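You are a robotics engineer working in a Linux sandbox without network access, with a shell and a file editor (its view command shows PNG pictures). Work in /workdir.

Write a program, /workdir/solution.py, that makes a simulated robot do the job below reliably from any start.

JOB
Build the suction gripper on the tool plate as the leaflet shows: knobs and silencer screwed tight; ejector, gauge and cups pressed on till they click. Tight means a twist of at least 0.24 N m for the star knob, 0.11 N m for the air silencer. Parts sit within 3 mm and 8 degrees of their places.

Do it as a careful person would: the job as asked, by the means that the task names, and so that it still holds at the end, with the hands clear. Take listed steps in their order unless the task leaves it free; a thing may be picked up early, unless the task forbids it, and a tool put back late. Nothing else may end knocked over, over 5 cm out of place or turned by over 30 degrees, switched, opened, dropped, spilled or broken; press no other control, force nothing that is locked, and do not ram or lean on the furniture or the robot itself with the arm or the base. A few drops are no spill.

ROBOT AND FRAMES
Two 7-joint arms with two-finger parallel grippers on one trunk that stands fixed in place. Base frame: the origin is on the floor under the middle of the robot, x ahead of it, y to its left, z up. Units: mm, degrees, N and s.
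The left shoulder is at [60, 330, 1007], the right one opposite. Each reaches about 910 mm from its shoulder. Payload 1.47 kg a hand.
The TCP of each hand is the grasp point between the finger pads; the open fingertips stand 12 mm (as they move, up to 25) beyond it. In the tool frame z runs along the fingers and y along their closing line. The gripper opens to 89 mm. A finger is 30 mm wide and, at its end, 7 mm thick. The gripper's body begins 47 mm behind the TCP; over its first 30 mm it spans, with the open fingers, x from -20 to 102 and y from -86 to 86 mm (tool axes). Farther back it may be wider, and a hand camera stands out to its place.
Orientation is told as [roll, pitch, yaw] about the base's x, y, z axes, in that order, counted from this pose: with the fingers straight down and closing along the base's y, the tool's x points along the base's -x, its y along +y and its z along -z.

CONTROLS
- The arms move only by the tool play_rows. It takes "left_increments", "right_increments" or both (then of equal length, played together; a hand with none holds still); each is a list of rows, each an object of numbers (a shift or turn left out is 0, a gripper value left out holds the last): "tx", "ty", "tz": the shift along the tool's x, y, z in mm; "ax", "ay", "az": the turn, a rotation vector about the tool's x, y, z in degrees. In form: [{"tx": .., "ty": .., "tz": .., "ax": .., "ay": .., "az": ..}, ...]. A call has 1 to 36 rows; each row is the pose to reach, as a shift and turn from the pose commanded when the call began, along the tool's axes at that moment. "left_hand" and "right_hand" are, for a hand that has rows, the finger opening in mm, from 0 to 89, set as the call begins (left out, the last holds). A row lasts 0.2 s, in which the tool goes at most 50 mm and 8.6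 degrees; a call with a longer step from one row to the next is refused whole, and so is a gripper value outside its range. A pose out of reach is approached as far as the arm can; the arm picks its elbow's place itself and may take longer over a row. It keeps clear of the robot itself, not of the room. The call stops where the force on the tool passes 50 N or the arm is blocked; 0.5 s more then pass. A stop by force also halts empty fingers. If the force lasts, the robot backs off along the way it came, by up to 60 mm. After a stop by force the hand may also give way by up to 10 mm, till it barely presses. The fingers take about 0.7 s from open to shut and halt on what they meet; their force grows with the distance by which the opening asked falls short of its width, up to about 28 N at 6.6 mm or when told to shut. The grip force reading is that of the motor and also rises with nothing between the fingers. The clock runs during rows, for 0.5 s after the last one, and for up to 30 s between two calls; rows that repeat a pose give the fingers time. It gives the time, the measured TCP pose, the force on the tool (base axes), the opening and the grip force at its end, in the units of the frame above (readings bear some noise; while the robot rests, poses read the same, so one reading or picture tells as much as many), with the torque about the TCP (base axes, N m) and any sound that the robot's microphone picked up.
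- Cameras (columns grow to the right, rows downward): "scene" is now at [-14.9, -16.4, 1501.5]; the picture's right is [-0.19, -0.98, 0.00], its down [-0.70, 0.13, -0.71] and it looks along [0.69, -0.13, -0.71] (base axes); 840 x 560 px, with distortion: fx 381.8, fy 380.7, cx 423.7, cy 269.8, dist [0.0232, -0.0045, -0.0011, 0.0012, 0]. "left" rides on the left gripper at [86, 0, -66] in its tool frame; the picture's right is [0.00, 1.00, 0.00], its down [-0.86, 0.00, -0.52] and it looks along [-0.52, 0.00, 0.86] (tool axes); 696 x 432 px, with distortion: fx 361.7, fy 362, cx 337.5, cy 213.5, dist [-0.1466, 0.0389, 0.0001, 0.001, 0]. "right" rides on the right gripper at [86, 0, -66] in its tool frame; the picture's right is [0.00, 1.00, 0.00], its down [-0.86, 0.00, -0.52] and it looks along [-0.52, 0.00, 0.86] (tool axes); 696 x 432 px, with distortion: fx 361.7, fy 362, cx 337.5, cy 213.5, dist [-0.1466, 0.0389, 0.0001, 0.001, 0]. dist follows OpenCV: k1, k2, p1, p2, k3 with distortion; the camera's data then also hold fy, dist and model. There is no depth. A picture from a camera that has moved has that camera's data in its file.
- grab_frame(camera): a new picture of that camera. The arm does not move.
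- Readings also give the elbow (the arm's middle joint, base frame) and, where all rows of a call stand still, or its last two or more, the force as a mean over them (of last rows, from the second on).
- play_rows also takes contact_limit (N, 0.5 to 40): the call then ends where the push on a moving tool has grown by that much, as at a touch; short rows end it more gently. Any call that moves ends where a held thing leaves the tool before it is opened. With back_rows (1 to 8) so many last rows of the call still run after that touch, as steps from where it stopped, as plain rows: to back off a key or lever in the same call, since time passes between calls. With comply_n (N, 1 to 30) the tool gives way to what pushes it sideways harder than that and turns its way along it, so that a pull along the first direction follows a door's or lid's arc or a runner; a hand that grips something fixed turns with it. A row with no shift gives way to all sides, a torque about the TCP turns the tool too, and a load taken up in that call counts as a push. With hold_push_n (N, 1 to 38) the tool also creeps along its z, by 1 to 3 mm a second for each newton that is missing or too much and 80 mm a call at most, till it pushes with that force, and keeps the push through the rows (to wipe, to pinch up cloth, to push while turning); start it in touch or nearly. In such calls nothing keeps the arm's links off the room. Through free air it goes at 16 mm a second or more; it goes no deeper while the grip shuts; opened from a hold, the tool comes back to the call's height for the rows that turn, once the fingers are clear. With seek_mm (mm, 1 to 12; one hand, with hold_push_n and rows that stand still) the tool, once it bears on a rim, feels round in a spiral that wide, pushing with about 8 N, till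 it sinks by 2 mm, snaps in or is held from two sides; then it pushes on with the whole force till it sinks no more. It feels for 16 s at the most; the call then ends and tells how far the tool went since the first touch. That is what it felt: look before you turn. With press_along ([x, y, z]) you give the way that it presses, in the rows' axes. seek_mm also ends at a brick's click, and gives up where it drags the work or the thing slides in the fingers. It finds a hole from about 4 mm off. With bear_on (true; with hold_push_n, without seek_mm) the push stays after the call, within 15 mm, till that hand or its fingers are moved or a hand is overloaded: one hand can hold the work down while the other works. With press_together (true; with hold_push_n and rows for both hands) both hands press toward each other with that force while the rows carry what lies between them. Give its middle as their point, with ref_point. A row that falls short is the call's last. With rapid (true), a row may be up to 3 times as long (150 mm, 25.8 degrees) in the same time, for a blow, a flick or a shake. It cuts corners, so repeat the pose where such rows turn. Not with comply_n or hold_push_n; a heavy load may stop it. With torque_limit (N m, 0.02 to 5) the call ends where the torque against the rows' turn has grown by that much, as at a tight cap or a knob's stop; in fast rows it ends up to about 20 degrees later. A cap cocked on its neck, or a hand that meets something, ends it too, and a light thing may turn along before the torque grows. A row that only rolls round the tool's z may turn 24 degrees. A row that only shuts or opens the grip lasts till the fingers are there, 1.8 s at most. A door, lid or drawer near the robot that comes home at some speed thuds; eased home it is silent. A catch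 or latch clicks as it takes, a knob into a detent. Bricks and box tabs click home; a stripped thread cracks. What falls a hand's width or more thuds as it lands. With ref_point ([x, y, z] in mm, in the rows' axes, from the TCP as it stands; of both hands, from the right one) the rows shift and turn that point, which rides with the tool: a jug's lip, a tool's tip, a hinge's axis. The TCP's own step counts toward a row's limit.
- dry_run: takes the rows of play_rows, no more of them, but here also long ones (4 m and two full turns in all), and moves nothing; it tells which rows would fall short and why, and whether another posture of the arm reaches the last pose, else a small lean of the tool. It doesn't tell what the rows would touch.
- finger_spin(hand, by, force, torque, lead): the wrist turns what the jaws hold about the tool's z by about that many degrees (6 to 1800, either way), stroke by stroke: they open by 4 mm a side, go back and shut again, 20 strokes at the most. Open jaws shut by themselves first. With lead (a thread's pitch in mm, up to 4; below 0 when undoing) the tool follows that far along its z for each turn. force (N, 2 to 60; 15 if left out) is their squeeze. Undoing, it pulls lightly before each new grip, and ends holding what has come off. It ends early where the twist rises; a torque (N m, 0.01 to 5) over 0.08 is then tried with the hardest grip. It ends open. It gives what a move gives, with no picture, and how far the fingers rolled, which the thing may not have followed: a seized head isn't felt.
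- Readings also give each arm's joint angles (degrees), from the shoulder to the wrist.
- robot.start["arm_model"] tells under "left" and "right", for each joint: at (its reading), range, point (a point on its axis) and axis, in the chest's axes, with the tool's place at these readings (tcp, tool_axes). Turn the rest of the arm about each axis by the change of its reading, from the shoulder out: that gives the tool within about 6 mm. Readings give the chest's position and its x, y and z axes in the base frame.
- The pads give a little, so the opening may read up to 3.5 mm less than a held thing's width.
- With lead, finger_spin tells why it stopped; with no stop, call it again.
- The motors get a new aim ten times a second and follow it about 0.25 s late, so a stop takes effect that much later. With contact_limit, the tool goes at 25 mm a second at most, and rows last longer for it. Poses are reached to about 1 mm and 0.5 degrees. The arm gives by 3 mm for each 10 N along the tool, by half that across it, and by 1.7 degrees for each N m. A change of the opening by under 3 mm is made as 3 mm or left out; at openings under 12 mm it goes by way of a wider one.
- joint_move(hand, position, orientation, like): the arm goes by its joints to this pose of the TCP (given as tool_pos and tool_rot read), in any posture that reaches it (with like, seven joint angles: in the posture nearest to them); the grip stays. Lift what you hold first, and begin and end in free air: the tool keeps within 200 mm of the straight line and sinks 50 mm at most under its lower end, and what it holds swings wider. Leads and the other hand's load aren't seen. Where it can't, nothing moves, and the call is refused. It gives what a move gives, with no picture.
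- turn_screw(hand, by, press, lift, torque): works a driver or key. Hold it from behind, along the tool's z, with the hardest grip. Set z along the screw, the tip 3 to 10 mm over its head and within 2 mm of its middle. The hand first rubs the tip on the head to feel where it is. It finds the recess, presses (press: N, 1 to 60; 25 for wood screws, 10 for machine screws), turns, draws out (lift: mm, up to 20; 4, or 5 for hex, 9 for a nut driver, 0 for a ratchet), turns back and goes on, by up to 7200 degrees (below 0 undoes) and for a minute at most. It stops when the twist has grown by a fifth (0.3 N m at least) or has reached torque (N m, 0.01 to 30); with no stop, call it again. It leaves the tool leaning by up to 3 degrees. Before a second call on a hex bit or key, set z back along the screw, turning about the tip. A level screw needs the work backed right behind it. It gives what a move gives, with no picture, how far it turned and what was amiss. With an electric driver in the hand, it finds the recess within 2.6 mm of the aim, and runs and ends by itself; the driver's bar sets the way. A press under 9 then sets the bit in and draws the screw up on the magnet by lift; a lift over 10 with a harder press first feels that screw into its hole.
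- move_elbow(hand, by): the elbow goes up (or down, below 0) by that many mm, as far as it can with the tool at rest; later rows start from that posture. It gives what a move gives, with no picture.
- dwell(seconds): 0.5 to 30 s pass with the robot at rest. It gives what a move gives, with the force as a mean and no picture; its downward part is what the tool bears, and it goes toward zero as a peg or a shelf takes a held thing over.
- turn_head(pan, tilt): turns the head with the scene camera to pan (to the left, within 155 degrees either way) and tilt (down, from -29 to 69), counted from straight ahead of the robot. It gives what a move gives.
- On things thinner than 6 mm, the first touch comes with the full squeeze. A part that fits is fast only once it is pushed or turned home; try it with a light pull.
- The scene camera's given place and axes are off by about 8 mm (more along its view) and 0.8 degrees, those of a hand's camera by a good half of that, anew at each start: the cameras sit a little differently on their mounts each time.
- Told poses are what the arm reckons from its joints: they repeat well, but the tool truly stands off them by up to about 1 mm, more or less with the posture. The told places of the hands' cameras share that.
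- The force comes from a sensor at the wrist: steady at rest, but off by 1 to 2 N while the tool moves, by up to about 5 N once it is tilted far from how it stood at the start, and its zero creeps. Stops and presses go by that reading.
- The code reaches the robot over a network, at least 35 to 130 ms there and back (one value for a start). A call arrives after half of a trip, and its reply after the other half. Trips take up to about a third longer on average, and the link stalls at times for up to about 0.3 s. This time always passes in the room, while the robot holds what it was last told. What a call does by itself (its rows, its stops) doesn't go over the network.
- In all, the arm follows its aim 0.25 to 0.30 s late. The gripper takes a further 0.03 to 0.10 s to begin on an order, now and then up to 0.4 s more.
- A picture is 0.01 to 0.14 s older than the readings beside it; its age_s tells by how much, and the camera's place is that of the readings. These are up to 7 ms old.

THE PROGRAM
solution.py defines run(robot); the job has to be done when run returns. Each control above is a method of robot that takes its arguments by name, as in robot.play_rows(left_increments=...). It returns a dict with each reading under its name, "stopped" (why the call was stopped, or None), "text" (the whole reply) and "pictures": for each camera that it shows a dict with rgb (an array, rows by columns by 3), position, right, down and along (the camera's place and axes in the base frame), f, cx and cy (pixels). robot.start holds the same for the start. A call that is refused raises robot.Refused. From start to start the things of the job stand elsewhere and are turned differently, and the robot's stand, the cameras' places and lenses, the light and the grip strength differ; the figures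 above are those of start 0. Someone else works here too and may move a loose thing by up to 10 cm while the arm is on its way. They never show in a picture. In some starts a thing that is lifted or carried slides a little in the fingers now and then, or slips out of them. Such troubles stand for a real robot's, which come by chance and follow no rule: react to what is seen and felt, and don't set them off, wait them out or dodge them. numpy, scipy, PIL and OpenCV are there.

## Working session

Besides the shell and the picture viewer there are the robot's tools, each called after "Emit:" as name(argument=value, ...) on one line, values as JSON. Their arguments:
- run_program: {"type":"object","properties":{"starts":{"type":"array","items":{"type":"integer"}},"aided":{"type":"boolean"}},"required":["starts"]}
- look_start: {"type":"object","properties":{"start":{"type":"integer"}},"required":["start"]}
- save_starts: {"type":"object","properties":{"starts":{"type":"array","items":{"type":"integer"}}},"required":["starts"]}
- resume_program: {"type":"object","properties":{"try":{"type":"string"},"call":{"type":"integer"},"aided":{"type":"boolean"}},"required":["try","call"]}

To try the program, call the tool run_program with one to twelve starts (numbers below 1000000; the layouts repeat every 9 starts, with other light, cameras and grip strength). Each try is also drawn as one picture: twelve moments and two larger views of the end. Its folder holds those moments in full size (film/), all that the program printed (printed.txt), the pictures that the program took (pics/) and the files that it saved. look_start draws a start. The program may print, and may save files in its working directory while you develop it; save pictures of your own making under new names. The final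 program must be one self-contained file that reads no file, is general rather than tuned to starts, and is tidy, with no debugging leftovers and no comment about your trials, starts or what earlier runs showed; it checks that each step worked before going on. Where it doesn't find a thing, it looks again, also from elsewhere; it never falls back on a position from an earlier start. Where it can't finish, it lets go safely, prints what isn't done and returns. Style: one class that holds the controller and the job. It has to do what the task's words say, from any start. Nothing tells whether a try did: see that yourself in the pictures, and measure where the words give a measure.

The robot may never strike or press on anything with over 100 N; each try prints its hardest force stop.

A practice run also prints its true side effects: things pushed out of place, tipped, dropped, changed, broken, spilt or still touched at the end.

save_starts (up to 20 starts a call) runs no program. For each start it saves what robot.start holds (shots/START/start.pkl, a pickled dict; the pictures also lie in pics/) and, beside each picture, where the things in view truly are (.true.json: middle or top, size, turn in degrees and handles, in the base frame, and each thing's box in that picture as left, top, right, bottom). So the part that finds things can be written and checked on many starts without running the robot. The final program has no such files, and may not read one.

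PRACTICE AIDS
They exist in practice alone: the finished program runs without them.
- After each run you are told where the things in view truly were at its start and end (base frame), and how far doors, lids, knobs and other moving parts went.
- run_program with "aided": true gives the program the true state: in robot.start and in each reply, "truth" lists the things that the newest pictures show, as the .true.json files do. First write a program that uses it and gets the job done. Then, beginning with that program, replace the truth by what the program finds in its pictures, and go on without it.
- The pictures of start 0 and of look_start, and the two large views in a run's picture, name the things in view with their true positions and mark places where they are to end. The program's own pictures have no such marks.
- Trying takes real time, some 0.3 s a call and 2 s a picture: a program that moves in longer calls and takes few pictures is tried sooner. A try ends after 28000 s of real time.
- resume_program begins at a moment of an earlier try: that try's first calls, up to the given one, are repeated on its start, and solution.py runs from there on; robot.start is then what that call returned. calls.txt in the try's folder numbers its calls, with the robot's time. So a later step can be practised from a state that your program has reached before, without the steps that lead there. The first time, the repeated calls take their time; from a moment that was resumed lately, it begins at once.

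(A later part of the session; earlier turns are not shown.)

```bash
cd /workdir; cat src/a_head.py src/b_motion.py
```

```text
"""Builds the suction gripper on the tool plate, step by step as its leaflet shows.

Both hands work leaning outward with their cameras on top: that gives the reach for the far
side of the plate, and the cameras then look almost straight down.  Things are found by colour
and measured by fitting the edges of a small solid model to the picture.
Units are mm, degrees, N and N m.  A pose is a pair (position, rotation matrix).
"""
import re
from collections import Counter
from contextlib import suppress
from itertools import product
from types import SimpleNamespace

import cv2
import numpy as np
from scipy.ndimage import gaussian_filter, gaussian_filter1d, map_coordinates
from scipy.spatial import ConvexHull
from scipy.spatial.transform import Rotation

UP = np.array([0.0, 0.0, 1.0])


def turn(vector):
    return Rotation.from_rotvec(vector, degrees=True).as_matrix()


def turn_between(first, second):
    """Rotation vector that takes one orientation to another, in base axes."""
    return Rotation.from_matrix(second @ first.T).as_rotvec(degrees=True)


def lean(heading, tilt):
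    """Tool orientation with the fingers tilted from straight down toward a heading."""
    return turn(heading * UP) @ turn([0, -tilt, 0]) @ np.diag([1.0, -1.0, -1.0])


def upright(position, yaw=0.0):
    return np.array(position, float), turn(yaw * UP)


def chain(first, second):
    return first[0] + first[1] @ second[0], first[1] @ second[1]


def inverse(pose):
    return -pose[1].T @ pose[0], pose[1].T


def shifted(pose, shift):
    return pose[0] + shift, pose[1]


def placed(pose, points):
    return np.asarray(points, float) @ pose[1].T + pose[0]


def about(pose, point, angle):
    """A pose turned about the vertical through a point."""
    rotation = turn(angle * UP)
    return point + rotation @ (pose[0] - point), rotation @ pose[1]


def at_height(pose, height):
    return np.r_[pose[0][:2], height], pose[1]


def apart(first, second):
    """The level distance between two poses."""
    return float(np.linalg.norm(first[0][:2] - second[0][:2]))


def bearing(vector):
    return float(np.degrees(np.arctan2(vector[1], vector[0])))


def yaw_of(pose):
    return bearing(pose[1][:, 0])


def heading_of(tool):
    return bearing(tool[1][:, 1]) + 90


def tilt_of(pose):
    return float(np.degrees(np.arccos(np.clip(pose[1][2, 2], -1, 1))))


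def standing(pose):
    return tilt_of(pose) < 15


def plumb(pose):
    return abs(pose[1][2, 2]) > 0.95


def wrap(angle, period=360.0):
    return (angle + period / 2) % period - period / 2


def box(xs, ys, zs):
    return np.array([(x, y, z) for x in xs for y in ys for z in zs], float)


def rings(*profile, x=0.0, y=0.0):
    """Points on level circles, each given as (radius, height)."""
    angle = np.radians(np.arange(0, 360, 7.5))
    return np.vstack([np.c_[x + r * np.cos(angle), y + r * np.sin(angle), np.full(48, float(z))]
                      for r, z in profile])


def lobe(index):
    """One of the seven lobes of the star knob."""
    angle = np.linspace(-1, 1, 9) * np.pi / 7
    radius = 17 + 1.85 * np.cos(7 * angle) + 0.15 * np.cos(14 * angle)
    angle = angle + index * 2 * np.pi / 7
    rim = np.vstack([np.c_[radius * np.cos(angle), radius * np.sin(angle)], [[0, 0]]])
    return np.vstack([np.c_[rim, np.full(10, z)] for z in (10, 19.5)])


def skeleton(pieces):
    """Points about 3 mm apart along all edges of some convex pieces."""
    points = []
    for piece in pieces:
        corners = piece[ConvexHull(piece, qhull_options="QJ").simplices]
        for first, second in zip(corners.reshape(-1, 3), np.roll(corners, 1, axis=1).reshape(-1, 3)):
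            points.append(np.linspace(first, second, 2 + int(np.linalg.norm(second - first) / 3)))
    points = np.vstack(points)
    return points[np.unique(np.floor(points / 4), axis=0, return_index=True)[1]]


def fingertip(gap):
    """How far the fingertips stand beyond the TCP; they swing on 55 mm links."""
    return 24.3 - 55 + np.sqrt(55 ** 2 - (gap / 2 - 9) ** 2)


# The parts' dimensions, from the middle of their undersides.
PLATE_HEIGHT, FRAME_HEIGHT = 45.0, 7.0
STUD_X, STUD_TOP, PIN_Y, PIN_TOP = 70.0, 26.0, 45.0, 12.0
ARM_TOP, ROD_X, NUT_TOP, ROD_TOP = 16.0, 97.0, 21.0, 75.0
EJECTOR_TOP, GAUGE_X, SILENCER_X = 26.0, -29.0, 25.0

# A model lists convex pieces: (points, paint, role).  The outline of a "body" or a "floor" shows
# where no other body covers it, a "mark" is a patch on a top face and a "sole" one on an underside,
# and a "screen" hides them all.
MODELS = {
    "plate": [(box((-86.8, 86.8), (-65, 65), (0,)), "light", "floor"),
              (box((-17.4, 17.4), (-48.3, 48.3), (0, FRAME_HEIGHT)), "dark", "body"),
              (box((-14, 14), (-63.1, -51), (0,)), "red", "floor")]
    + [(rings((4, 0), (4, top), x=x, y=y), None, "screen") for x in (-STUD_X, STUD_X)
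       for y, top in ((-PIN_Y, PIN_TOP), (0, STUD_TOP), (PIN_Y, PIN_TOP))],
    "ejector": [(box((-44, 44), (-13.5, 13.5), (0.5, EJECTOR_TOP - 0.3)), "vivid", "body"),
                (box((37, 45), (-14, 14), (8, EJECTOR_TOP)), "red", "body"),
                (box((37, 45), (-14, 14), (EJECTOR_TOP,)), "red", "mark")]
    + [(rings(*profile, x=x), "yellow", role) for x, r, top in ((GAUGE_X, 3.4, 38), (SILENCER_X, 4.5, 34))
       for profile, role in (([(r, EJECTOR_TOP), (r, top)], "body"), ([(r, top)], "mark"))],
    "arm": [(box((-115, 115), (-15, 15), (0, ARM_TOP)), "yellow", "body")]
    + [(rings((r, ARM_TOP), x=x), "dark", "mark") for x, r in ((-PIN_Y, 4.2), (0, 4.5), (PIN_Y, 4.2))]
    + [(rings(*profile, x=x), None, "screen") for x in (-ROD_X, ROD_X)
       for profile in (((9, ARM_TOP), (9, NUT_TOP)), ((4, NUT_TOP), (4, ROD_TOP)))],
    "knob": [(lobe(index), "black", "body") for index in range(7)]
    + [(rings((8.7, 0), (8.7, 8)), "black", "body"), (rings((13, 19.5), (13, 22)), None, "body"),
       (rings((4.2, 22)), "pit", "mark")],
    "silencer": [(rings((11.8, 39)), "light", "mark"), (rings((12.3, 0), (12.3, 38.5)), None, "body")],
    "gauge": [(rings((16.8, 26)), "light", "mark"), (rings((17.7, 10), (17.7, 25.5)), None, "body"),
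              (rings((9.5, 0), (9.5, 10)), None, "body")],
    "bush": [(rings((9.5, 0), (9.5, 16)), "yellow", "body"), (rings((5.1, 16)), "pit", "mark")],
    "spring": [(rings((8, 1.5), (8, 24.5)), "green", "body")],
    "cup": [(rings((23.85, 39.5), (22, 29), (21, 20)), "black", "body"),
            (rings((11, 0), (11, 15)), None, "body")],
}

# How the parts look when they have fallen over.
FALLEN_MODELS = {
    "ejector": MODELS["ejector"],
    "arm": MODELS["arm"][:1] + [(points, "odd", "body") for points, _, _ in MODELS["arm"][4:]],
    "knob": MODELS["knob"] + [(rings((5.2, 0)), "pit", "sole")],
    "silencer": [(rings((12.4, 0), (12.4, 10)), "yellow", "body"), (rings((12, 10), (12, 39)), "odd", "body"),
                 (rings((12.4, 0)), "yellow", "sole"), (rings((6, 0)), "pit", "sole")],
    "gauge": [(rings((9.9, 0), (9.9, 12)), "yellow", "body"), (rings((17.9, 12), (17.9, 25)), "odd", "body"),
              (rings((9.9, 0)), "yellow", "sole"), (rings((4.6, 0)), "pit", "sole"),
              (rings((16.8, 26)), "light", "mark")],
    "bush": MODELS["bush"] + [(rings((5.1, 0)), "pit", "sole")],
    "spring": [(rings((7.3, 0.5), (7.3, 25.5)), "green", "body")],
    "cup": [(rings(*profile), "black", "body") for profile in (
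        ((24, 39.5), (16, 33)), ((16, 33), (22, 28), (16, 23)), ((16, 23), (21, 19), (15, 14.5)))]
    + [(rings((11, 0), (11, 14.5)), None, "body"), (rings((11, 0)), "bright", "sole")],
}

SOLIDS = {name: [points for points, _, role in model if role in ("body", "screen")] for name, model in MODELS.items()}
SOLIDS["plate"] += [box((-87, 87), (-65, 65), (-12, 0)), rings((62, -PLATE_HEIGHT), (62, -12))]
SKELETONS = {name: skeleton(pieces) for name, pieces in SOLIDS.items()}

# For each kind of part: its colour seen from above; its width between
# the pads, its height, the height of the fingers' lowest corner on it and the hand's tilts to choose
# from; and the height of its underside over the plate where it lands on a rim,
# where it first stops when it has found its way, and where it is home.
PARTS = {row[0]: SimpleNamespace(**dict(zip(
    ("name", "paint", "width", "height", "low", "tilts", "rim", "entry", "seat"), row)),
    round=row[0] not in ("ejector", "arm")) for row in (
    ("ejector", "blue", 28, 26, 9.5, (40,), FRAME_HEIGHT, 2.0, 0.0),
    ("arm", "yellow", 30, 16, 2.5, (25,), STUD_TOP, 0.0, 0.0),
    ("knob", "black", 35, 22, 4.0, (35, 40), STUD_TOP, 23.7, ARM_TOP),
    ("silencer", "light", 24.5, 40, 12.0, (35, 45, 55), 34.0, 31.0, EJECTOR_TOP),
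    ("gauge", "light", 35, 26, 6.0, (35, 45, 55), 38.0, 35.4, EJECTOR_TOP),
    ("bush", "yellow", 19, 16, 2.0, (40, 35, 45, 25), ROD_TOP, NUT_TOP, NUT_TOP),
    ("spring", "green", 17, 26, 4.0, (40, 35, 45, 25), ROD_TOP, 37.0, 37.0),
    ("cup", "black", 45, 40, 14.0, (40, 35, 45, 25), ROD_TOP, 73.3, 63.0))}

# For each kind of part when it has fallen: the colour to look for, the rolls about its x at which
# it comes to rest, and the stems by which it is turned upright (their x, span in z and thickness).
FALLS = {row[0]: SimpleNamespace(**dict(zip(("paint", "rolls", "stems", "span", "width"), row[1:]))) for row in (
    ("ejector", "blue", (90, -90), (GAUGE_X,), (27, 38), 8),
    ("arm", "yellow", (90, -90), (-ROD_X, ROD_X), (28, 58), 8),
    ("knob", "black", (46, 90, 180), (0,), (9, 21), 35),
    ("silencer", "yellow", (90, 180), (0,), (5, 35), 24.5),
    ("gauge", "yellow", (50, 90, 180), (0,), (11, 25), 35),
    ("bush", "yellow", (90,), (0,), (1, 15), 19),
    ("spring", "green", (90,), (0,), (2, 24), 17),
    ("cup", "black", (62, 87, 180), (0,), (18, 40), 45))}

# For each thread: the strokes that it takes, the twist that ends a quick stroke, and the step
# and the twist with which it is then made tight.
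THREADS = {"knob": SimpleNamespace(strokes=27, snug=0.2, step=6.0, firm=0.34),
           "silencer": SimpleNamespace(strokes=13, snug=0.15, step=3.0, firm=0.2)}
STROKE = 3 * 180 / 7    # leaves the star knob's lobes square to the fingers for the next stroke

# The leaflet's steps: each part with its pose on the plate.
STEPS = [(name, upright([x, y, PARTS[name].seat], yaw)) for name, x, y, yaw in (
    [("ejector", 0, 0, -90)]
    + [(name, x, 0, -90) for name in ("arm", "knob") for x in (STUD_X, -STUD_X)]
    + [("silencer", 0, -SILENCER_X, 0), ("gauge", 0, -GAUGE_X, -135)]
    + [(name, x, y, 0) for name in ("bush", "spring", "cup") for x in (STUD_X, -STUD_X) for y in (ROD_X, -ROD_X)])]

# Offsets at which a part is tried when it lands on a rim.
SEARCH = [np.zeros(3)] + [turn(360 * k / count * UP) @ [radius, 0, 0]
                          for radius, count in ((1.6, 5), (3.0, 9)) for k in range(count)]

# Where the bench is looked over from: ahead, outward and up from the plate, inward heading and tilt.
NEAR_LOOKOUTS = [(ahead, 280, 200, 0, 33) for ahead in (50, -60, -170)]
FAR_LOOKOUTS = ([(ahead, outward, 200, 0, 33) for ahead, outward in ((-40, 60), (80, 180), (-170, 90), (-170, 450),
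                                                                     (20, 450))]
                + [(-20, 200, 90, 70, 55), (-200, 40, 90, 0, 55), (60, 190, 110, 45, 55)])

# The spots on the bench, in the plate's frame, to which a part may be moved to make room round it.
SPOTS = box(range(-170, 31, 20), np.r_[-470:-129:20, 130:471:20], (-PLATE_HEIGHT,))
BENCH_ASIDE = 635.0       # what lies farther aside from the plate is not on this bench
LEAFLET_AHEAD = 125.0     # nothing is carried past the plate farther ahead than this, where the leaflet stands
SQUASH = {"cup": 10.0}    # how far a soft part gives in the grip

# How well a pixel matches a paint, from a picture in which the bench is (1, 1, 1),
# and the score above which it belongs to a patch of that paint.
PAINTS = {
    "light": (lambda r, g, b, grey: grey - 1 + (r + b) / 2 - g, 0.16),
    "dark": (lambda r, g, b, grey: 1 - grey, 0.42),
    "black": (lambda r, g, b, grey: 1 - grey - 3 * np.maximum(np.maximum(g, b) - r - 0.06, 0), 0.42),
    "pit": (lambda r, g, b, grey: -0.6 * np.log(grey + 0.05), None),
    "bright": (lambda r, g, b, grey: grey, None),
    "odd": (lambda r, g, b, grey: np.abs(grey - 1) + np.abs(r - g) + np.abs(b - g), 0.42),
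    "yellow": (lambda r, g, b, grey: (np.minimum(r, 1.25 * g) - b) / (grey + 0.3), 0.22),
    "green": (lambda r, g, b, grey: np.minimum(g - r, 2 * (g - b)) / (grey + 0.3), 0.17),
    "blue": (lambda r, g, b, grey: (b - r) / (grey + 0.3), 0.3),
    "red": (lambda r, g, b, grey: (r - g) / (grey + 0.3), 0.3),
    "vivid": (lambda r, g, b, grey: np.abs(b - r) / (grey + 0.3), None),
}

HIDDEN = 0.45    # what a pixel that can't be seen counts for in a mask of one paint

SHOULDER = {"left": np.array([60.0, 330.0, 1007.0]), "right": np.array([60.0, -330.0, 1007.0])}
WRIST_BACK, WRIST_OFFSET = 247.0, 76.0
EASY_REACH, FULL_REACH = 620.0, 640.0    # from the shoulder to the wrist
JOINT_EASE = np.array([120, np.inf, 120, np.inf, 110, 30, 150])    # the angle at which a joint adds 1 to the strain
EASY, STRAINED = 2.0, 5.0
PLAY, ROOM = 9.0, 10.0    # the fingers' extra opening round a part; the clearance worth having
MARGIN = 12.0             # how far the hand and its load keep from things on their way
SAG = 10.0                # and how far the load may have slid down unnoticed
SIDE = {"left": 1, "right": -1}
NOMINAL_MOUNT = (np.array([86.0, 0.0, -66.0]), turn(90 * UP) @ turn([-31.12, 0, 0]))
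ROW_KEYS = ("tx", "ty", "tz", "ax", "ay", "az")


def middle_of(name, pose):
    return placed(pose, [0, 0, PARTS[name].height / 2])


def bottom_of(name, pose):
    """The height of a part's lowest point."""
    return pose[0][2] if standing(pose) else min(placed(pose, points)[:, 2].min() for points in SOLIDS[name])


def resting(name, rotation, anchor, point, level):
    """The pose of a part that rests on a level with its own point anchor over a point."""
    pose = np.r_[point[:2] - (rotation @ anchor)[:2], 0], rotation
    return shifted(pose, (level - bottom_of(name, pose)) * UP)


def cloud(things):
    """Points on some things, given as (name, pose)."""
    return np.vstack([placed(pose, SKELETONS[name]) for name, pose in things])


def hand_boxes(gap):
    """One finger and the hand's body, as boxes (lowest corner, highest corner) in the tool frame."""
    tip, sections = fingertip(gap), ((15, 7, 0, 18), (15, 12, 18, 38), (17, 22, 38, 48), (18, 34, 48, 72))
    finger = [((-wide, gap / 2, tip - back), (wide, gap / 2 + thick, tip - front))
              for wide, thick, front, back in sections]
    body = [((-20, -gap / 2 - 42, -77), (102, gap / 2 + 42, -47)), ((-45, -60, -260), (105, 60, -77))]
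    return np.array(finger + body)


class Thing:
    """A part that lies about."""

    def __init__(self, name, pose):
        self.name, self.pose = name, pose


class Trouble(Exception):
    """A step did not work out."""


class OutOfReach(Trouble):
    """The arm fell short of a pose."""
< truncated lines 323-325 >
...ass Impasse(Exception):
    """The job can't go on."""


class GripperBuilder:
    """Controls both arms and does the job."""

    def __init__(self, robot):
        self.robot = robot
        self.state = robot.start
        self.aim = {hand: self.tool(hand) for hand in SIDE}
        self.arms = {hand: SimpleNamespace(**{key: np.array(value) for key, value in arm.items()})
                     for hand, arm in robot.start["arm_model"].items()}
        self.mount = {hand: NOMINAL_MOUNT for hand in SIDE}
        self.plates = {}                # the plate's pose as each hand's camera measures it
        self.hand = "right"             # the hand at work
        self.load = None                # the part that it holds
        self.loose = []                 # the parts seen lying about
        self.fitted = []                # (name, pose on the plate) of the parts put on
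        self.done = 0                   # the number of steps finished
        self.clue = None                # where a part was last let go of, lost or missed
        self.tumbled = set()            # the kinds of part of which one may have fallen over
        self.written_off = Counter()    # the parts that a full search has not found
        self.misses = []                # (name, pose) of the parts that weren't there, or couldn't be got at
        self.balked = []                # the tool poses at which taking a part has failed
        self.bare = np.zeros(len(SPOTS), bool)    # the spots where bare bench has been seen
        self.sounds = []                # what has been heard of push fits since a part was brought
        self.strokes = 0                # the strokes with which that part has been screwed

    @property
    def plate(self):
        return self.plates[self.hand]

    @property
    def bench(self):
        return self.plate[0][2] - PLATE_HEIGHT

    @property
    def clicked(self):
        return bool(self.sounds) and self.sounds[-1] != "pop"

    def assembly(self, steps=None):
        """The plate and the parts put on so far, or in some steps, as (name, pose in the base frame)."""
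        return [("plate", self.plate)] + [(name, chain(self.plate, pose)) for name, pose in steps or self.fitted]

    def stock(self, but=None):
        """The loose parts, save one, as (name, pose)."""
        return [(thing.name, thing.pose) for thing in self.loose if thing is not but]

    # ---------------------------------------------------------------- moving

    def tool(self, hand=None):
        hand = hand or self.hand
        angles = Rotation.from_euler("xyz", self.state[hand + "_tool_rot"], degrees=True)
        return np.array(self.state[hand + "_tool_pos"], float), angles.as_matrix() @ np.diag([-1.0, 1.0, -1.0])

    def gap(self, hand=None):
        return float(self.state[(hand or self.hand) + "_finger_gap"])

    def force(self):
        return np.array(self.state[self.hand + "_ft_force"], float)

    def twist(self, point):
        """The torque on the tool about the vertical through a point."""
        return self.state[self.hand + "_wrist_torque"][2] + np.cross(self.tool()[0] - point, self.force())[2] / 1000

    @property
    def here(self):
        return self.aim[self.hand]

    @staticmethod
    def line(start, end, step=35.0, swing=7.0):
        """Poses from start to end, no more than step mm and swing degrees apart."""
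        shift, rotation = end[0] - start[0], turn_between(start[1], end[1])
        count = int(np.ceil(max(np.linalg.norm(shift) / step, np.linalg.norm(rotation) / swing, 1)))
        return [(start[0] + shift * k / count, turn(rotation * k / count) @ start[1]) for k in range(1, count + 1)]

    def through(self, start, poses, step=35.0, rest=0):
        """Poses from a start through some others in straight lines, with rest repeats of each of those."""
        return [each for first, second in zip([start, *poses], poses)
                for each in self.line(first, second, step) + [second] * rest]

    def rows(self, hand, path):
        steps = [chain(inverse(self.aim[hand]), pose) for pose in path]
        return [dict(zip(ROW_KEYS, np.r_[shift, turn_between(np.eye(3), rotation)].tolist()))
                for shift, rotation in steps]

    def call(self, control, **order):
        try:
            return getattr(self.robot, control)(**order)
        except self.robot.Refused as refusal:
            raise Trouble(f"a move was refused ({refusal})") from refusal

    def play(self, paths, gap=None, **options):
        """Plays a list of tool poses for each hand in paths; returns why it stopped, or None."""
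        count = max(len(path) for path in paths.values())
        paths = {hand: path + path[-1:] * (count - len(path)) for hand, path in paths.items()}
        if gap is not None:
            options.update({hand + "_hand": float(gap) for hand in paths})
        for first in range(0, count, 36):
            rows = {hand + "_increments": self.rows(hand, path[first:first + 36]) for hand, path in paths.items()}
            self.state = self.call("play_rows", **rows, **options)
            for heard in re.findall("heard:.*", self.state["text"]):
                self.sounds += re.findall("snap|click|pop", heard)
            stopped, short = self.state["stopped"], "hand out of reach" in self.state["text"]
            for hand, path in paths.items():
                start, end, tool = self.aim[hand], path[first:first + 36][-1], self.tool(hand)
                way = end[0] - start[0]
                if stopped and "row's line" in stopped and np.allclose(start[1], end[1], atol=1e-3):
                    self.aim[hand] = shifted(start, way * (way @ (tool[0] - start[0])) / max(way @ way, 1e-9))
                else:
                    self.aim[hand] = tool if stopped or short else end
            if stopped and "left the tool" in stopped:
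                raise self.slipped()
            if short:
                raise OutOfReach("a pose is out of reach")
            if stopped:
                return stopped
        return None

    def slipped(self):
        """Takes note that the load has been lost; returns the trouble to raise."""
        self.tumbled |= {self.load.name} if self.load else set()
        self.load, self.clue = None, self.tool()[0]
        return Trouble("a part slipped out of the fingers")

    def go(self, *poses, gap=None, step=35.0, rest=1):
        """Goes through poses in straight lines, staying rest rows at each; nothing should stop it."""
        stopped = self.play({self.hand: self.through(self.here, poses, step, rest)}, gap)
        if stopped:
            raise Trouble("a move was " + stopped.split(";")[0])

    def feel(self, shift, limit=4.0, step=3.0):
        """Moves straight by a shift, or until it touches something; tells whether it did."""
        return bool(self.play({self.hand: self.line(self.here, shifted(self.here, shift), step)},
                              contact_limit=limit))

    def set_gap(self, gap):
        self.play({self.hand: [self.here] * 2}, gap)

    def settle(self, pose):
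        """Goes to a pose in free air and works off what error is left."""
        self.go(pose, step=15)
        if np.linalg.norm(self.tool()[0] - pose[0]) > 2.5:
            self.aim[self.hand] = self.tool()
            self.go(pose)
        for _ in range(3):
            error, twist = pose[0] - self.tool()[0], turn_between(self.tool()[1], pose[1])
            if np.linalg.norm(error) < 0.35 and np.linalg.norm(twist) < 0.35:
                break
            if np.linalg.norm(error) > 4:
                raise Trouble("the hand is held off its pose")
            self.go((self.here[0] + 0.8 * error, turn(0.8 * twist) @ self.here[1]))

    # ---------------------------------------------------------------- travelling

    def kinematics(self, angles):
        """The tool's pose at some joint angles, and how it moves with each joint (m and rad for a rad)."""
        arm, pose, joints = self.arms[self.hand], upright(self.state["chest position"]), []
        for point, axis, rotation in zip(arm.point, arm.axis, turn(arm.axis * (angles - arm.at)[:, None])):
            joints.append((placed(pose, point), pose[1] @ axis))
            pose = chain(pose, (point - rotation @ point, rotation))
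        tool, (points, axes) = chain(pose, (arm.tcp, arm.tool_axes.T)), np.swapaxes(joints, 0, 1)
        return tool, np.c_[np.cross(axes, tool[0] - points) / 1000, axes].T

    def postures(self, path):
        """The joint angles with which the arm would follow some poses, up to where it would fall short."""
        angles = np.array(self.state[self.hand + "_joint angles"], float)
        tool, slopes = self.kinematics(angles)
        for pose in path:
            for _ in range(12):
                error = np.r_[(pose[0] - tool[0]) / 1000, np.radians(turn_between(tool[1], pose[1]))]
                if np.linalg.norm(error) < 0.002:
                    break
                step = np.degrees(slopes.T @ np.linalg.solve(slopes @ slopes.T + 1e-4 * np.eye(6), error))
                angles = np.clip(angles + step / max(np.abs(step).max() / 17, 1), *self.arms[self.hand].range.T)
                tool, slopes = self.kinematics(angles)
            else:
                return
            yield angles

    def strain(self, route, sequel):
        """How far a route and the moves after it would wind up the arm, and how fast its joints would turn."""
        path = self.through(route[-1], sequel)
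        postures = np.array(list(self.postures(route + path)))
        if len(postures) < len(route + path):
            return np.inf
        wound = postures[len(route) - 1:] / JOINT_EASE
        wound[:, 5] = np.minimum(wound[:, 5], 0)
        haste = max(np.abs(np.diff(postures, axis=0)).max() - 25, 0) / 20
        return (wound ** 2).sum(axis=1).max() + haste ** 2 + len(route) / 100

    def detours(self, pose):
        """The ways to turn the hand on the spot; each leads past the straight wrist on another side."""
        outward = bearing(pose[0] - SHOULDER[self.hand])
        turns = [[], [(heading_of(pose), 10)]]
        turns += [[(outward + aside, 48), (outward + aside, 10)] for aside in (50, -50, 0)]
        detours = [[(pose[0], lean(heading, tilt)) for heading, tilt in each] for each in turns]
        return [detour for detour in detours if all(self.reaches(self.hand, each) for each in detour)]

    def route(self, poses, gap, points):
        """Steps by way of some poses to over the last one, as high as some points on the way ask for."""
        step = 20.0 if self.load else 35.0
        stops = self.through(at_height(self.here, 0), [at_height(pose, 0) for pose in [self.here] + poses], step)
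        for index, stop in enumerate(stops[1:-1] if self.load else [], 1):
            front = placed(chain(stop, self.load.grip), SKELETONS[self.load.name])[:, 0].max()
            stops[index] = shifted(stop, (min(self.plate[0][0] + LEAFLET_AHEAD - front, 0), 0, 0))
        heights = np.array([self.headroom(stop, gap, points) for stop in stops])
        heights[0], heights[-1] = max(heights[0], self.here[0][2]), max(heights[-1], poses[-1][0][2])
        rows = np.arange(len(stops))
        heights = (heights - step * np.abs(rows - rows[:, None])).max(axis=1)
        heights = np.minimum(np.maximum.accumulate(heights), np.maximum.accumulate(heights[::-1])[::-1])
        return [at_height(stop, height) for stop, height in zip(stops, heights)]

    def feasible(self, path):
        """Whether the arm can follow some poses from its present posture."""
        rows = self.rows(self.hand, path[::-1][::1 + len(path) // 37][::-1])
        return "fall short" not in self.call("dry_run", **{self.hand + "_increments": rows})["text"]

    def easiest_route(self, goal, gap, sequel):
        """The route to over a pose that strains the arm least, or little enough, as (strain, route)."""
        points, options = cloud(self.assembly() + self.stock()), []
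        ways = [first + last[::-1] for first, last in product(self.detours(self.here), self.detours(goal))]
        for way in sorted(ways, key=len):
            route = self.route(way + [goal], gap, points)
            strain = self.strain(route, sequel)
            if strain >= EASY:
                options.append((strain, route))
            elif self.feasible(route + sequel):
                return strain, route
        options = sorted(options, key=lambda option: option[0])[:5]
        return next((option for option in options if self.feasible(option[1] + sequel)), (np.inf, None))

    def travel(self, goal, gap=None, land=True, sequel=()):
        """Goes to a pose, or as near over it as is safe, so that the arm can go on through some more poses."""
        wish = goal, max(self.gap(), gap or 0), [goal] * land + list(sequel)
        strain, route = self.easiest_route(*wish)
        if strain > STRAINED and not self.load:
            self.unwind()
            strain, route = self.easiest_route(*wish)
        if route is None:
            raise OutOfReach("no route was found")
        if (gap or 0) > self.gap() + 3 and route[0][0][2] > self.here[0][2] + 5:
            self.go(route[0])
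        self.go(route[0], *route, route[-1], *[goal if land else route[-1]] * 2, gap=gap,
                step=30 if self.load else 50, rest=0)

    def unwind(self):
        """Draws the empty hand up and back into free air, and from there to rest."""
        position, high = self.here[0], self.bench + 260
        square = about(self.here, position, bearing(position - SHOULDER[self.hand]) - heading_of(self.here))
        for pose in (shifted(self.here, 50 * UP), at_height(square, max(position[2] + 50, high - 80)),
                     (np.r_[min(position[0], 600), position[1], high], square[1])):
            with suppress(OutOfReach):
                self.go(pose, step=25)
        if self.here[0][2] < high - 80:
            raise OutOfReach("the arm can't get clear")
        self.swing_to_rest()

    def swing_to_rest(self):
        """Goes to rest by the arm's joints, which end near the middles of their ranges."""
        position, rotation = self.rest_pose(self.hand)
        angles = Rotation.from_matrix(rotation @ np.diag([-1.0, 1.0, -1.0])).as_euler("xyz", degrees=True)
        self.state = self.call("joint_move", hand=self.hand, position=position.tolist(), orientation=angles.tolist(),
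                               like=[0, 0, 0, 125, 0, 25, 0])
        self.aim[self.hand] = self.tool()

    @staticmethod
    def rest_pose(hand):
        return np.array([560.0, 350.0 * SIDE[hand], 1010.0]), lean(0, 31)

    def park(self):
        if self.hand in self.plates and np.linalg.norm(self.here[0] - self.rest_pose(self.hand)[0]) > 5:
            self.travel(self.rest_pose(self.hand))

    def use(self, hand):
        """Puts a hand to work, with the other one out of its way."""
        if hand != self.hand:
            self.park()
            self.hand = hand
```

```bash
cd /workdir; cat src/c_vision.py
```

```text
    # ---------------------------------------------------------------- seeing

    def look(self):
        """Takes a picture with the working hand's camera."""
        shot = self.robot.grab_frame(camera=self.hand)["pictures"][self.hand]
        return self.make_view(self.hand, shot, self.tool(), self.gap())

    @staticmethod
    def make_view(hand, shot, tool, gap):
        image = shot["rgb"].astype(np.float32)
        pixels = image[::4, ::4].reshape(-1, 3)
        grey = pixels.mean(axis=1)
        plain = (grey > 0.6 * np.percentile(grey, 70)) & (np.ptp(pixels, axis=1) < 0.35 * grey)
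        image /= np.median(pixels[plain] if plain.sum() > 100 else pixels, axis=0) + 1e-3
        small = cv2.resize(image, None, fx=0.125, fy=0.125, interpolation=cv2.INTER_AREA)
        grey, level = small.mean(axis=2), 1.0
        for low, high in ((0.6, 1.35), (0.75, 1.12)):
            plain = ((np.ptp(small, axis=2) < 0.08 * grey) & (grey > low * level) & (grey < high * level)) * 1.0
            level = (gaussian_filter(grey * plain, 6) + 0.01) / (gaussian_filter(plain, 6) + 0.01)
        image /= cv2.resize(level, image.shape[1::-1])[..., None]
        matrix = np.array([[shot["f"], 0, shot["cx"]], [0, shot.get("fy", shot["f"]), shot["cy"]], [0, 0, 1.0]])
        return SimpleNamespace(hand=hand, image=image, matrix=matrix, tool=tool, gap=gap, scores={},
                               lens=np.array(shot.get("dist", [0] * 5), float))

    @staticmethod
    def score(view, paint):
        if paint not in view.scores:
            view.scores[paint] = PAINTS[paint][0](*np.moveaxis(view.image, 2, 0), view.image.mean(axis=2))
        return view.scores[paint]

    def camera(self, view):
        return chain(view.tool, self.mount[view.hand])

    @staticmethod
    def flatten(camera, points):
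        """Where points appear to an ideal pinhole camera."""
        local = (points - camera[0]) @ camera[1]
        return local[:, :2] / np.maximum(local[:, 2:], 5.0)

    @staticmethod
    def pixels(view, flat):
        k1, k2, p1, p2, k3 = view.lens
        x, y = flat.T
        r2 = x * x + y * y
        gain = 1 + np.minimum(r2, 2.5) * (k1 + np.minimum(r2, 2.5) * (k2 + r2 * k3))
        bent = np.c_[x * gain + 2 * p1 * x * y + p2 * (r2 + 2 * x * x),
                     y * gain + p1 * (r2 + 2 * y * y) + 2 * p2 * x * y]
        return bent * np.diag(view.matrix)[:2] + view.matrix[:2, 2]

    def in_frame(self, view, point):
        flat = self.flatten(self.camera(view), point[None])
        share = self.pixels(view, flat) / view.image.shape[1::-1]
        return np.linalg.norm(flat) < 1.3 and np.all(np.abs(share - 0.5) < 0.47)

    def on_level(self, view, pixels, height):
        """Where the rays through some pixels meet a level plane."""
        flat = cv2.undistortPointsIter(np.array(pixels, float).reshape(-1, 1, 2), view.matrix, view.lens,
                                       None, None, (cv2.TERM_CRITERIA_COUNT, 20, 0)).reshape(-1, 2)
        origin, axes = self.camera(view)
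        rays = np.c_[flat, np.ones(len(flat))] @ axes.T
        return origin + rays * ((height - origin[2]) / np.minimum(rays[:, 2], -0.05))[:, None]

    def cover(self, view, pieces, margin):
        """A mask of the pixels that convex pieces (in the base frame) cover."""
        mask = np.zeros(view.image.shape[:2], np.uint8)
        for piece in pieces:
            hull = cv2.convexHull(self.flatten(self.camera(view), piece).astype(np.float32))[:, 0]
            steps = np.linspace(0, 1, 6, endpoint=False)[:, None]
            rim = (hull[:, None] + steps * (np.roll(hull, -1, axis=0) - hull)[:, None]).reshape(-1, 2)
            cv2.fillPoly(mask, [np.clip(self.pixels(view, rim), -5000, 5000).round().astype(np.int32)], 1)
        return cv2.dilate(mask, np.ones((2 * margin + 1,) * 2, np.uint8)) > 0

    def blind(self, view, others=(), level=0.0):
        """The pixels hidden by the fingers and by what stands over a level of other things, given as (name, pose)."""
        fingers = [placed(view.tool, box(*bounds.T) * (1, side, 1))
                   for bounds in hand_boxes(view.gap)[:4] for side in (1, -1)]
        pieces = [placed(pose, points) for name, pose in others for points in SOLIDS[name]]
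        return self.cover(view, fingers + [piece for piece in pieces if piece[:, 2].max() > level + 3], 2)

    def outline(self, view, model, pose):
        """Samples on a model's edges: model points, their pixels, outward normals and paints."""
        camera = self.camera(view)
        flats = [self.flatten(camera, placed(pose, points)) for points, _, _ in model]
        orders = [cv2.convexHull(flat.astype(np.float32), returnPoints=False)[:, 0] for flat in flats]
        hulls = [flat[order] for flat, order in zip(flats, orders)]
        sides = [np.roll(hull, -1, axis=0) - hull for hull in hulls]
        lengths = [np.linalg.norm(side, axis=1) + 1e-12 for side in sides]
        outward = [side[:, ::-1] * (1, -1) / length[:, None] for side, length in zip(sides, lengths)]
        focal = view.matrix[0, 0]
        samples = []
        for index, (points, paint, role) in enumerate(model):
            sight = camera[0] - placed(pose, points[0])
            facing = sight @ pose[1][:, 2] / np.linalg.norm(sight) * {"mark": 1, "sole": -1}.get(role, 0)
            if paint is None or role in ("mark", "sole") and facing < 0.3:
                continue
            ends = np.cumsum(lengths[index])
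            count = int(np.clip(ends[-1] * focal / 3, 12, 240))
            along = (np.arange(count) + 0.5) / count * ends[-1]
            edge = np.searchsorted(ends, along)
            share = (1 - (ends[edge] - along) / lengths[index][edge])[:, None]
            first, second = points[orders[index]][edge], points[np.roll(orders[index], -1)][edge]
            spots = first + share * (second - first)
            flat = self.flatten(camera, placed(pose, spots))
            shown = np.ones(count, bool)
            for other, (_, _, other_role) in enumerate(model):
                if other != index and (other_role == "screen" or other_role == "body" and not facing):
                    outside = ((flat[:, None] - hulls[other]) * outward[other]).sum(axis=2).max(axis=1)
                    shown &= outside * focal > (2.0 if other_role == "screen" else 0.3)
            at = self.pixels(view, flat)
            normal = outward[index][edge]
            tangent = self.pixels(view, flat + 1e-3 * normal[:, ::-1] * (-1, 1)) - at
            normal = tangent[:, ::-1] * (1, -1) / np.linalg.norm(tangent, axis=1)[:, None]
            samples.append((spots[shown], at[shown], normal[shown], paint))
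        return samples

    def edges(self, view, model, pose, blind, reach):
        """Finds the picture's edge within reach pixels of each visible sample of a model."""
        height, width = blind.shape

        def visible(at):
            column, row = at.round().astype(int).T
            inside = (column > 3) & (column < width - 4) & (row > 3) & (row < height - 4)
            return inside & ~blind[np.clip(row, 0, height - 1), np.clip(column, 0, width - 1)]

        steps = np.arange(-reach - 1, reach + 1.01, 0.5)
        found, total = [np.zeros((0, 7))], 0
        for spots, at, normal, paint in self.outline(view, model, pose):
            keep = visible(at) & (np.linalg.norm(spots[:, :2], axis=1) < 130)
            spots, at, normal = spots[keep], at[keep], normal[keep]
            total += len(at)
            if not len(at):
                continue
            line = at[:, None] + steps[:, None] * normal[:, None]
            across = (normal[:, ::-1] * (-1, 1))[:, None]
            profile = np.mean([map_coordinates(self.score(view, paint), np.moveaxis(line + k * across, 2, 0)[::-1],
                                               order=1, mode="nearest") for k in (-1, 0, 1)], axis=0)
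            fall = gaussian_filter1d(profile[:, :-2] - profile[:, 2:], 1.0, axis=1)
            peak = 1 + np.argmax(fall[:, 1:-1] * (1 - 0.3 * (steps[2:-2] / reach) ** 2), axis=1)
            before, top, after = (fall[np.arange(len(at)), peak + k] for k in (-1, 0, 1))
            offset = steps[peak + 1] + np.clip(0.25 * (before - after) / np.minimum(before - 2 * top + after, -1e-9),
                                               -0.5, 0.5)
            edge = at + offset[:, None] * normal
            good = (top > 0.03) & (np.abs(offset) < reach) & visible(edge)
            found.append(np.c_[spots, edge, normal][good])
        return np.vstack(found), total

    def misfit(self, view, camera, pose, found):
        at = self.pixels(view, self.flatten(camera, placed(pose, found[:, :3])))
        return ((at - found[:, 3:5]) * found[:, 5:]).sum(axis=1)

    @staticmethod
    def solve(residual, start, slack, scale):
        """Robust Gauss-Newton fit; slack holds the prior deviation of each unknown (0: fixed)."""
        free = np.flatnonzero(slack)
        values = np.array(start, float)
        for _ in range(4):
            errors = residual(values)
            slopes = np.array([(residual(values + 0.01 * np.eye(len(values))[k]) - errors) / 0.01 for k in free]).T
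            weights = 1 / (1 + (errors / scale) ** 2) ** 2
            prior = np.asarray(slack, float)[free] ** -2
            normal = slopes.T @ (weights[:, None] * slopes) + np.diag(prior)
            values[free] -= np.linalg.solve(normal, slopes.T @ (weights * errors) + prior * values[free])
        return values

    def fit(self, view, model, guess, slack, blind, reach=8):
        """Fits a model's pose to a picture; slack is (x, y, z, roll, pitch, yaw) in level axes along its x.

        The result holds the pose, the share of its visible outline that lies on an edge in the
        picture (support), a finer measure of the same (closeness) and the number of visible samples.
        """
        camera, axes = self.camera(view), turn(yaw_of(guess) * UP)

        def moved(values):
            return guess[0] + axes @ values[:3], turn(axes @ values[3:]) @ guess[1]

        values = np.zeros(6)
        for span in [span for span in (24, 16, 12, 8, 5, 3) if span <= reach] + [2.5]:
            found, total = self.edges(view, model, moved(values), blind, span)
            if len(found) < 8:
                return SimpleNamespace(pose=guess, support=0.0, seen=total, found=found, closeness=0.0)
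            values = self.solve(lambda v: self.misfit(view, camera, moved(v), found), values, slack, span / 2)
        errors = np.abs(self.misfit(view, camera, moved(values), found))
        return SimpleNamespace(pose=moved(values), support=np.sum(errors < 1.2) / total, seen=total, found=found,
                               closeness=np.exp(-errors ** 2).sum() / total)

    def painted(self, view, paint):
        return cv2.GaussianBlur(self.score(view, paint), (0, 0), 1.0) > PAINTS[paint][1]

    def patches(self, view, paint, blind):
        """Contours of the patches of one paint, each with a flag for being partly hidden."""
        blind = blind.copy()
        blind[:2], blind[-2:], blind[:, :2], blind[:, -2:] = True, True, True, True
        mask = (self.painted(view, paint) & ~blind).astype(np.uint8)
        near = cv2.dilate(blind.astype(np.uint8), np.ones((3, 3), np.uint8))
        contours = cv2.findContours(mask, cv2.RETR_LIST, cv2.CHAIN_APPROX_NONE)[0]
        return [(contour[:, 0], bool(near[contour[:, 0, 1], contour[:, 0, 0]].any()))
                for contour in contours if cv2.contourArea(contour, oriented=True) < -40]

    @staticmethod
    def rectangle(points):
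        """Middle, length, width and bearing of the smallest rectangle round level points."""
        middle, (first, second), angle = cv2.minAreaRect(points[:, :2].astype(np.float32))
        return np.array(middle), max(first, second), min(first, second), angle + (90 if second > first else 0)

    def paint_at(self, view, paint, points):
        at = self.pixels(view, self.flatten(self.camera(view), np.atleast_2d(points)))
        return map_coordinates(self.score(view, paint), at.T[::-1], order=1, mode="constant")

    def spot_plate(self, view):
        """The tool plate in a picture, by its black frame and red mark; None if it isn't there."""
        origin = self.camera(view)[0]
        blind, best = self.blind(view), None
        for contour, cut in self.patches(view, "dark", blind):
            middle, length, width, angle = self.rectangle(self.on_level(view, contour, origin[2] - 100))
            if cut or not 2.2 < length / max(width, 1e-3) < 3.2 or not 15 < length < 130:
                continue
            top = origin + (np.r_[middle, origin[2] - 100] - origin) * 97.5 / length
            for yaw in (angle - 90, angle + 90):
                guess = upright(top - UP * FRAME_HEIGHT / 2, yaw)
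                if self.paint_at(view, "red", placed(guess, [0, -57, 0]))[0] > 0.2:
                    fit = self.fit(view, MODELS["plate"], guess, (10, 10, 10, 0.5, 0.5, 5), blind)
                    if fit.support > (best.support if best else 0.55):
                        best = fit
        return best

    def fit_loose(self, view, name, guess, blind):
        """Fits a part that rests somewhere."""
        guesses = [guess]
        if name in self.tumbled and (180 in FALLS[name].rolls if plumb(guess) else round(tilt_of(guess)) == 90):
            guesses.append(chain(guess, (PARTS[name].height * UP, turn([180, 0, 0]))))
        if name == "knob" and plumb(guess):
            guesses = [chain(each, upright([0, 0, 0], yaw)) for each in guesses for yaw in (0, 13, 26, 39)]
        if name == "arm":
            guesses = [chain(guess, upright([along, 0, 0])) for along in (0, -4, 4, -8, 8, -13, 13)]
        slack = (8, 8, 0, 0, 0, 0 if plumb(guess) and PARTS[name].round and name != "knob" else 10)
        fits = [self.fit(view, (MODELS if standing(each) else FALLEN_MODELS)[name], each, slack, blind)
                for each in guesses]
        best = max(fits, key=self.evidence)
        if name == "gauge" and standing(best.pose):
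            if self.paint_at(view, "yellow", placed(best.pose, rings((7.5, 26)))).mean() > 0.1:
                return fits[-1 if standing(guess) else 0]    # its brass stem points up
            best.pose = self.read_needle(view, best.pose)
        return best

    def match(self, view, model, paint, pose, mask, bounds):
        """Slides a model's silhouette over a box in a mask of its paint; returns the best score and pixel shift."""
        camera = self.camera(view)
        pieces = sorted([(placed(pose, points), shade) for points, shade, _ in model],
                        key=lambda piece: -np.linalg.norm(piece[0].mean(axis=0) - camera[0]))
        shapes = [self.pixels(view, self.flatten(camera, points)).round().astype(np.int32) for points, _ in pieces]
        painted = np.vstack([shape for shape, (_, shade) in zip(shapes, pieces) if shade == paint])
        corner, size = painted.min(axis=0) - 4, np.ptp(painted, axis=0) + 9
        if size.max() > 900:
            return 0.0, np.zeros(2)
        labels = np.zeros(size[::-1], np.uint8)
        for shape, (_, shade) in zip(shapes, pieces):
            cv2.fillConvexPoly(labels, cv2.convexHull(shape - corner), {paint: 1, None: 2, "pit": 2}.get(shade, 0))
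        inside = labels == 1
        ring = (cv2.dilate(inside.astype(np.uint8), np.ones((9, 9), np.uint8)) > 0) & (labels == 0)
        weights = inside / max(inside.sum(), 40) - 0.6 * ring / max(ring.sum(), 1)
        first, extent = np.array(bounds[:2]) - size // 2, np.array(bounds[2:]) + size
        window = cv2.warpAffine(mask, np.c_[np.eye(2), -first], extent.tolist(), borderValue=HIDDEN)
        _, score, _, best = cv2.minMaxLoc(cv2.matchTemplate(window, weights.astype(np.float32), cv2.TM_CCORR))
        return score, first + best - corner

    def guesses(self, view, contour, mask, name, level, fallen):
        """The poses in which a standing, or a fallen, part might make some of a patch: (score, name, pose)."""
        part = PARTS[name]
        paint, model = (FALLS[name].paint, FALLEN_MODELS[name]) if fallen else (part.paint, MODELS[name])
        model = [(points, paint if shade == "vivid" else shade, role) for points, shade, role in model]
        painted = np.vstack([points for points, shade, _ in model if shade == paint])
        anchor = (painted.min(axis=0) + painted.max(axis=0)) / 2
        for roll in FALLS[name].rolls if fallen else (0,):
            lying = resting(name, turn([roll, 0, 0]), anchor, np.zeros(3), level)
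            height = placed(lying, anchor)[2]
            middle, length, _, angle = self.rectangle(self.on_level(view, contour, height))
            if length < 0.3 * np.ptp(painted, axis=0).max() or not self.within_reach(np.r_[middle, level]):
                continue
            if level > self.bench and np.any(np.abs(placed(inverse(self.plate), np.r_[middle, 0])[:2]) > (100, 78)):
                continue
            at = self.pixels(view, self.flatten(self.camera(view), np.r_[middle, height][None]))
            yaws = (angle, angle + 180) if not part.round else range(0, 360, 20) if roll % 180 else (0,)
            for yaw in yaws[:1] if name == "arm" else yaws:
                pose = chain(upright(np.r_[middle, 0], yaw), lying)
                score, shift = self.match(view, model, paint, pose, mask, cv2.boundingRect(contour))
                yield score, name, shifted(pose, self.on_level(view, at + shift, height)[0] - np.r_[middle, height])

    def identify(self, view, contour, paint, kinds, level, blind):
        """The part that best explains a patch of one paint, as (name, pose); None if none does."""
        mask = np.where(blind, HIDDEN, self.painted(view, paint)).astype(np.float32)
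        guesses = sorted([guess for name, fallen in kinds
                          for guess in self.guesses(view, contour, mask, name, level, fallen)],
                         key=lambda guess: -guess[0])
        tried, fits = Counter(), []
        for score, name, guess in guesses:
            tried[name, round(tilt_of(guess))] += 1
            if score > max(0.5, guesses[0][0] - 0.25) and tried[name, round(tilt_of(guess))] <= 4:
                fits.append((name, self.fit_loose(view, name, guess, blind)))
        fits = [(name, fit) for name, fit in fits
                if fit.seen >= 20 and self.convincing(name, fit) and self.stands_out(view, name, fit.pose, blind)]
        name, fit = max(fits, key=lambda pair: self.evidence(pair[1]), default=(None, None))
        return fit and (name, fit.pose)

    def spot(self, view, names, level, known):
        """The parts of some kinds that rest on a level and aren't known yet, as (name, pose)."""
        found, blind = [], self.blind(view, known, level) if names else None
        for paint in PAINTS:
            kinds = [(name, False) for name in names if PARTS[name].paint == paint]
            kinds += [(name, True) for name in names if FALLS[name].paint == paint and name in self.tumbled]
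            for contour, _ in self.patches(view, paint, blind) if kinds else ():
                for _ in range(3):
                    hit = self.identify(view, contour, paint, kinds, level, blind)
                    if hit:
                        found.append(hit)
                        blind = blind | self.blind(view, [hit], level)
                    if not hit or blind[contour[:, 1], contour[:, 0]].mean() > 0.75:
                        break
        return found

    @staticmethod
    def evidence(fit):
        return (fit.closeness - 0.4) * fit.seen

    @staticmethod
    def convincing(name, fit):
        return fit.seen >= 15 and fit.support > (0.65 if standing(fit.pose) and name != "spring" else 0.55)

    def stands_out(self, view, name, pose, blind):
        """Whether it is mostly bare bench that shows round a part."""
        pieces = [placed(pose, points) for points in SOLIDS[name]]
        ring = self.cover(view, pieces, 12) & ~self.cover(view, pieces, 3) & ~blind
        return np.sum(self.painted(view, "odd") & ring) < 0.27 * ring.sum()

    def read_needle(self, view, pose):
        """The gauge's pose, turned so that its x runs along the red needle."""
        def redness(yaw):
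            return self.paint_at(view, "red", placed(upright(pose[0], yaw), box(range(5, 14), (0,), (26,)))).sum()

        return upright(pose[0], max(range(-180, 180, 2), key=redness))

    def calibrate(self, sightings):
        """Finds the camera's true mount and the plate's pose from several views of the plate."""
        start = upright(np.mean([fit.pose[0] for _, fit in sightings], axis=0), yaw_of(sightings[0][1].pose))

        def unpack(values):
            return (chain(start, upright(values[:3], values[3])),
                    chain(NOMINAL_MOUNT, (values[4:7], turn(values[7:]))))

        def residual(values):
            plate, mount = unpack(values)
            return np.concatenate([self.misfit(view, chain(view.tool, mount), plate, fit.found)
                                   for view, fit in sightings])

        values = np.zeros(10)
        for scale in (30, 5, 1):
            values = self.solve(residual, values, (30, 30, 30, 5, 3, 3, 4, 0.2, 0.2, 0.2), scale)
        self.plates[self.hand], self.mount[self.hand] = unpack(values)
        return float(np.median(np.abs(residual(values))))
```

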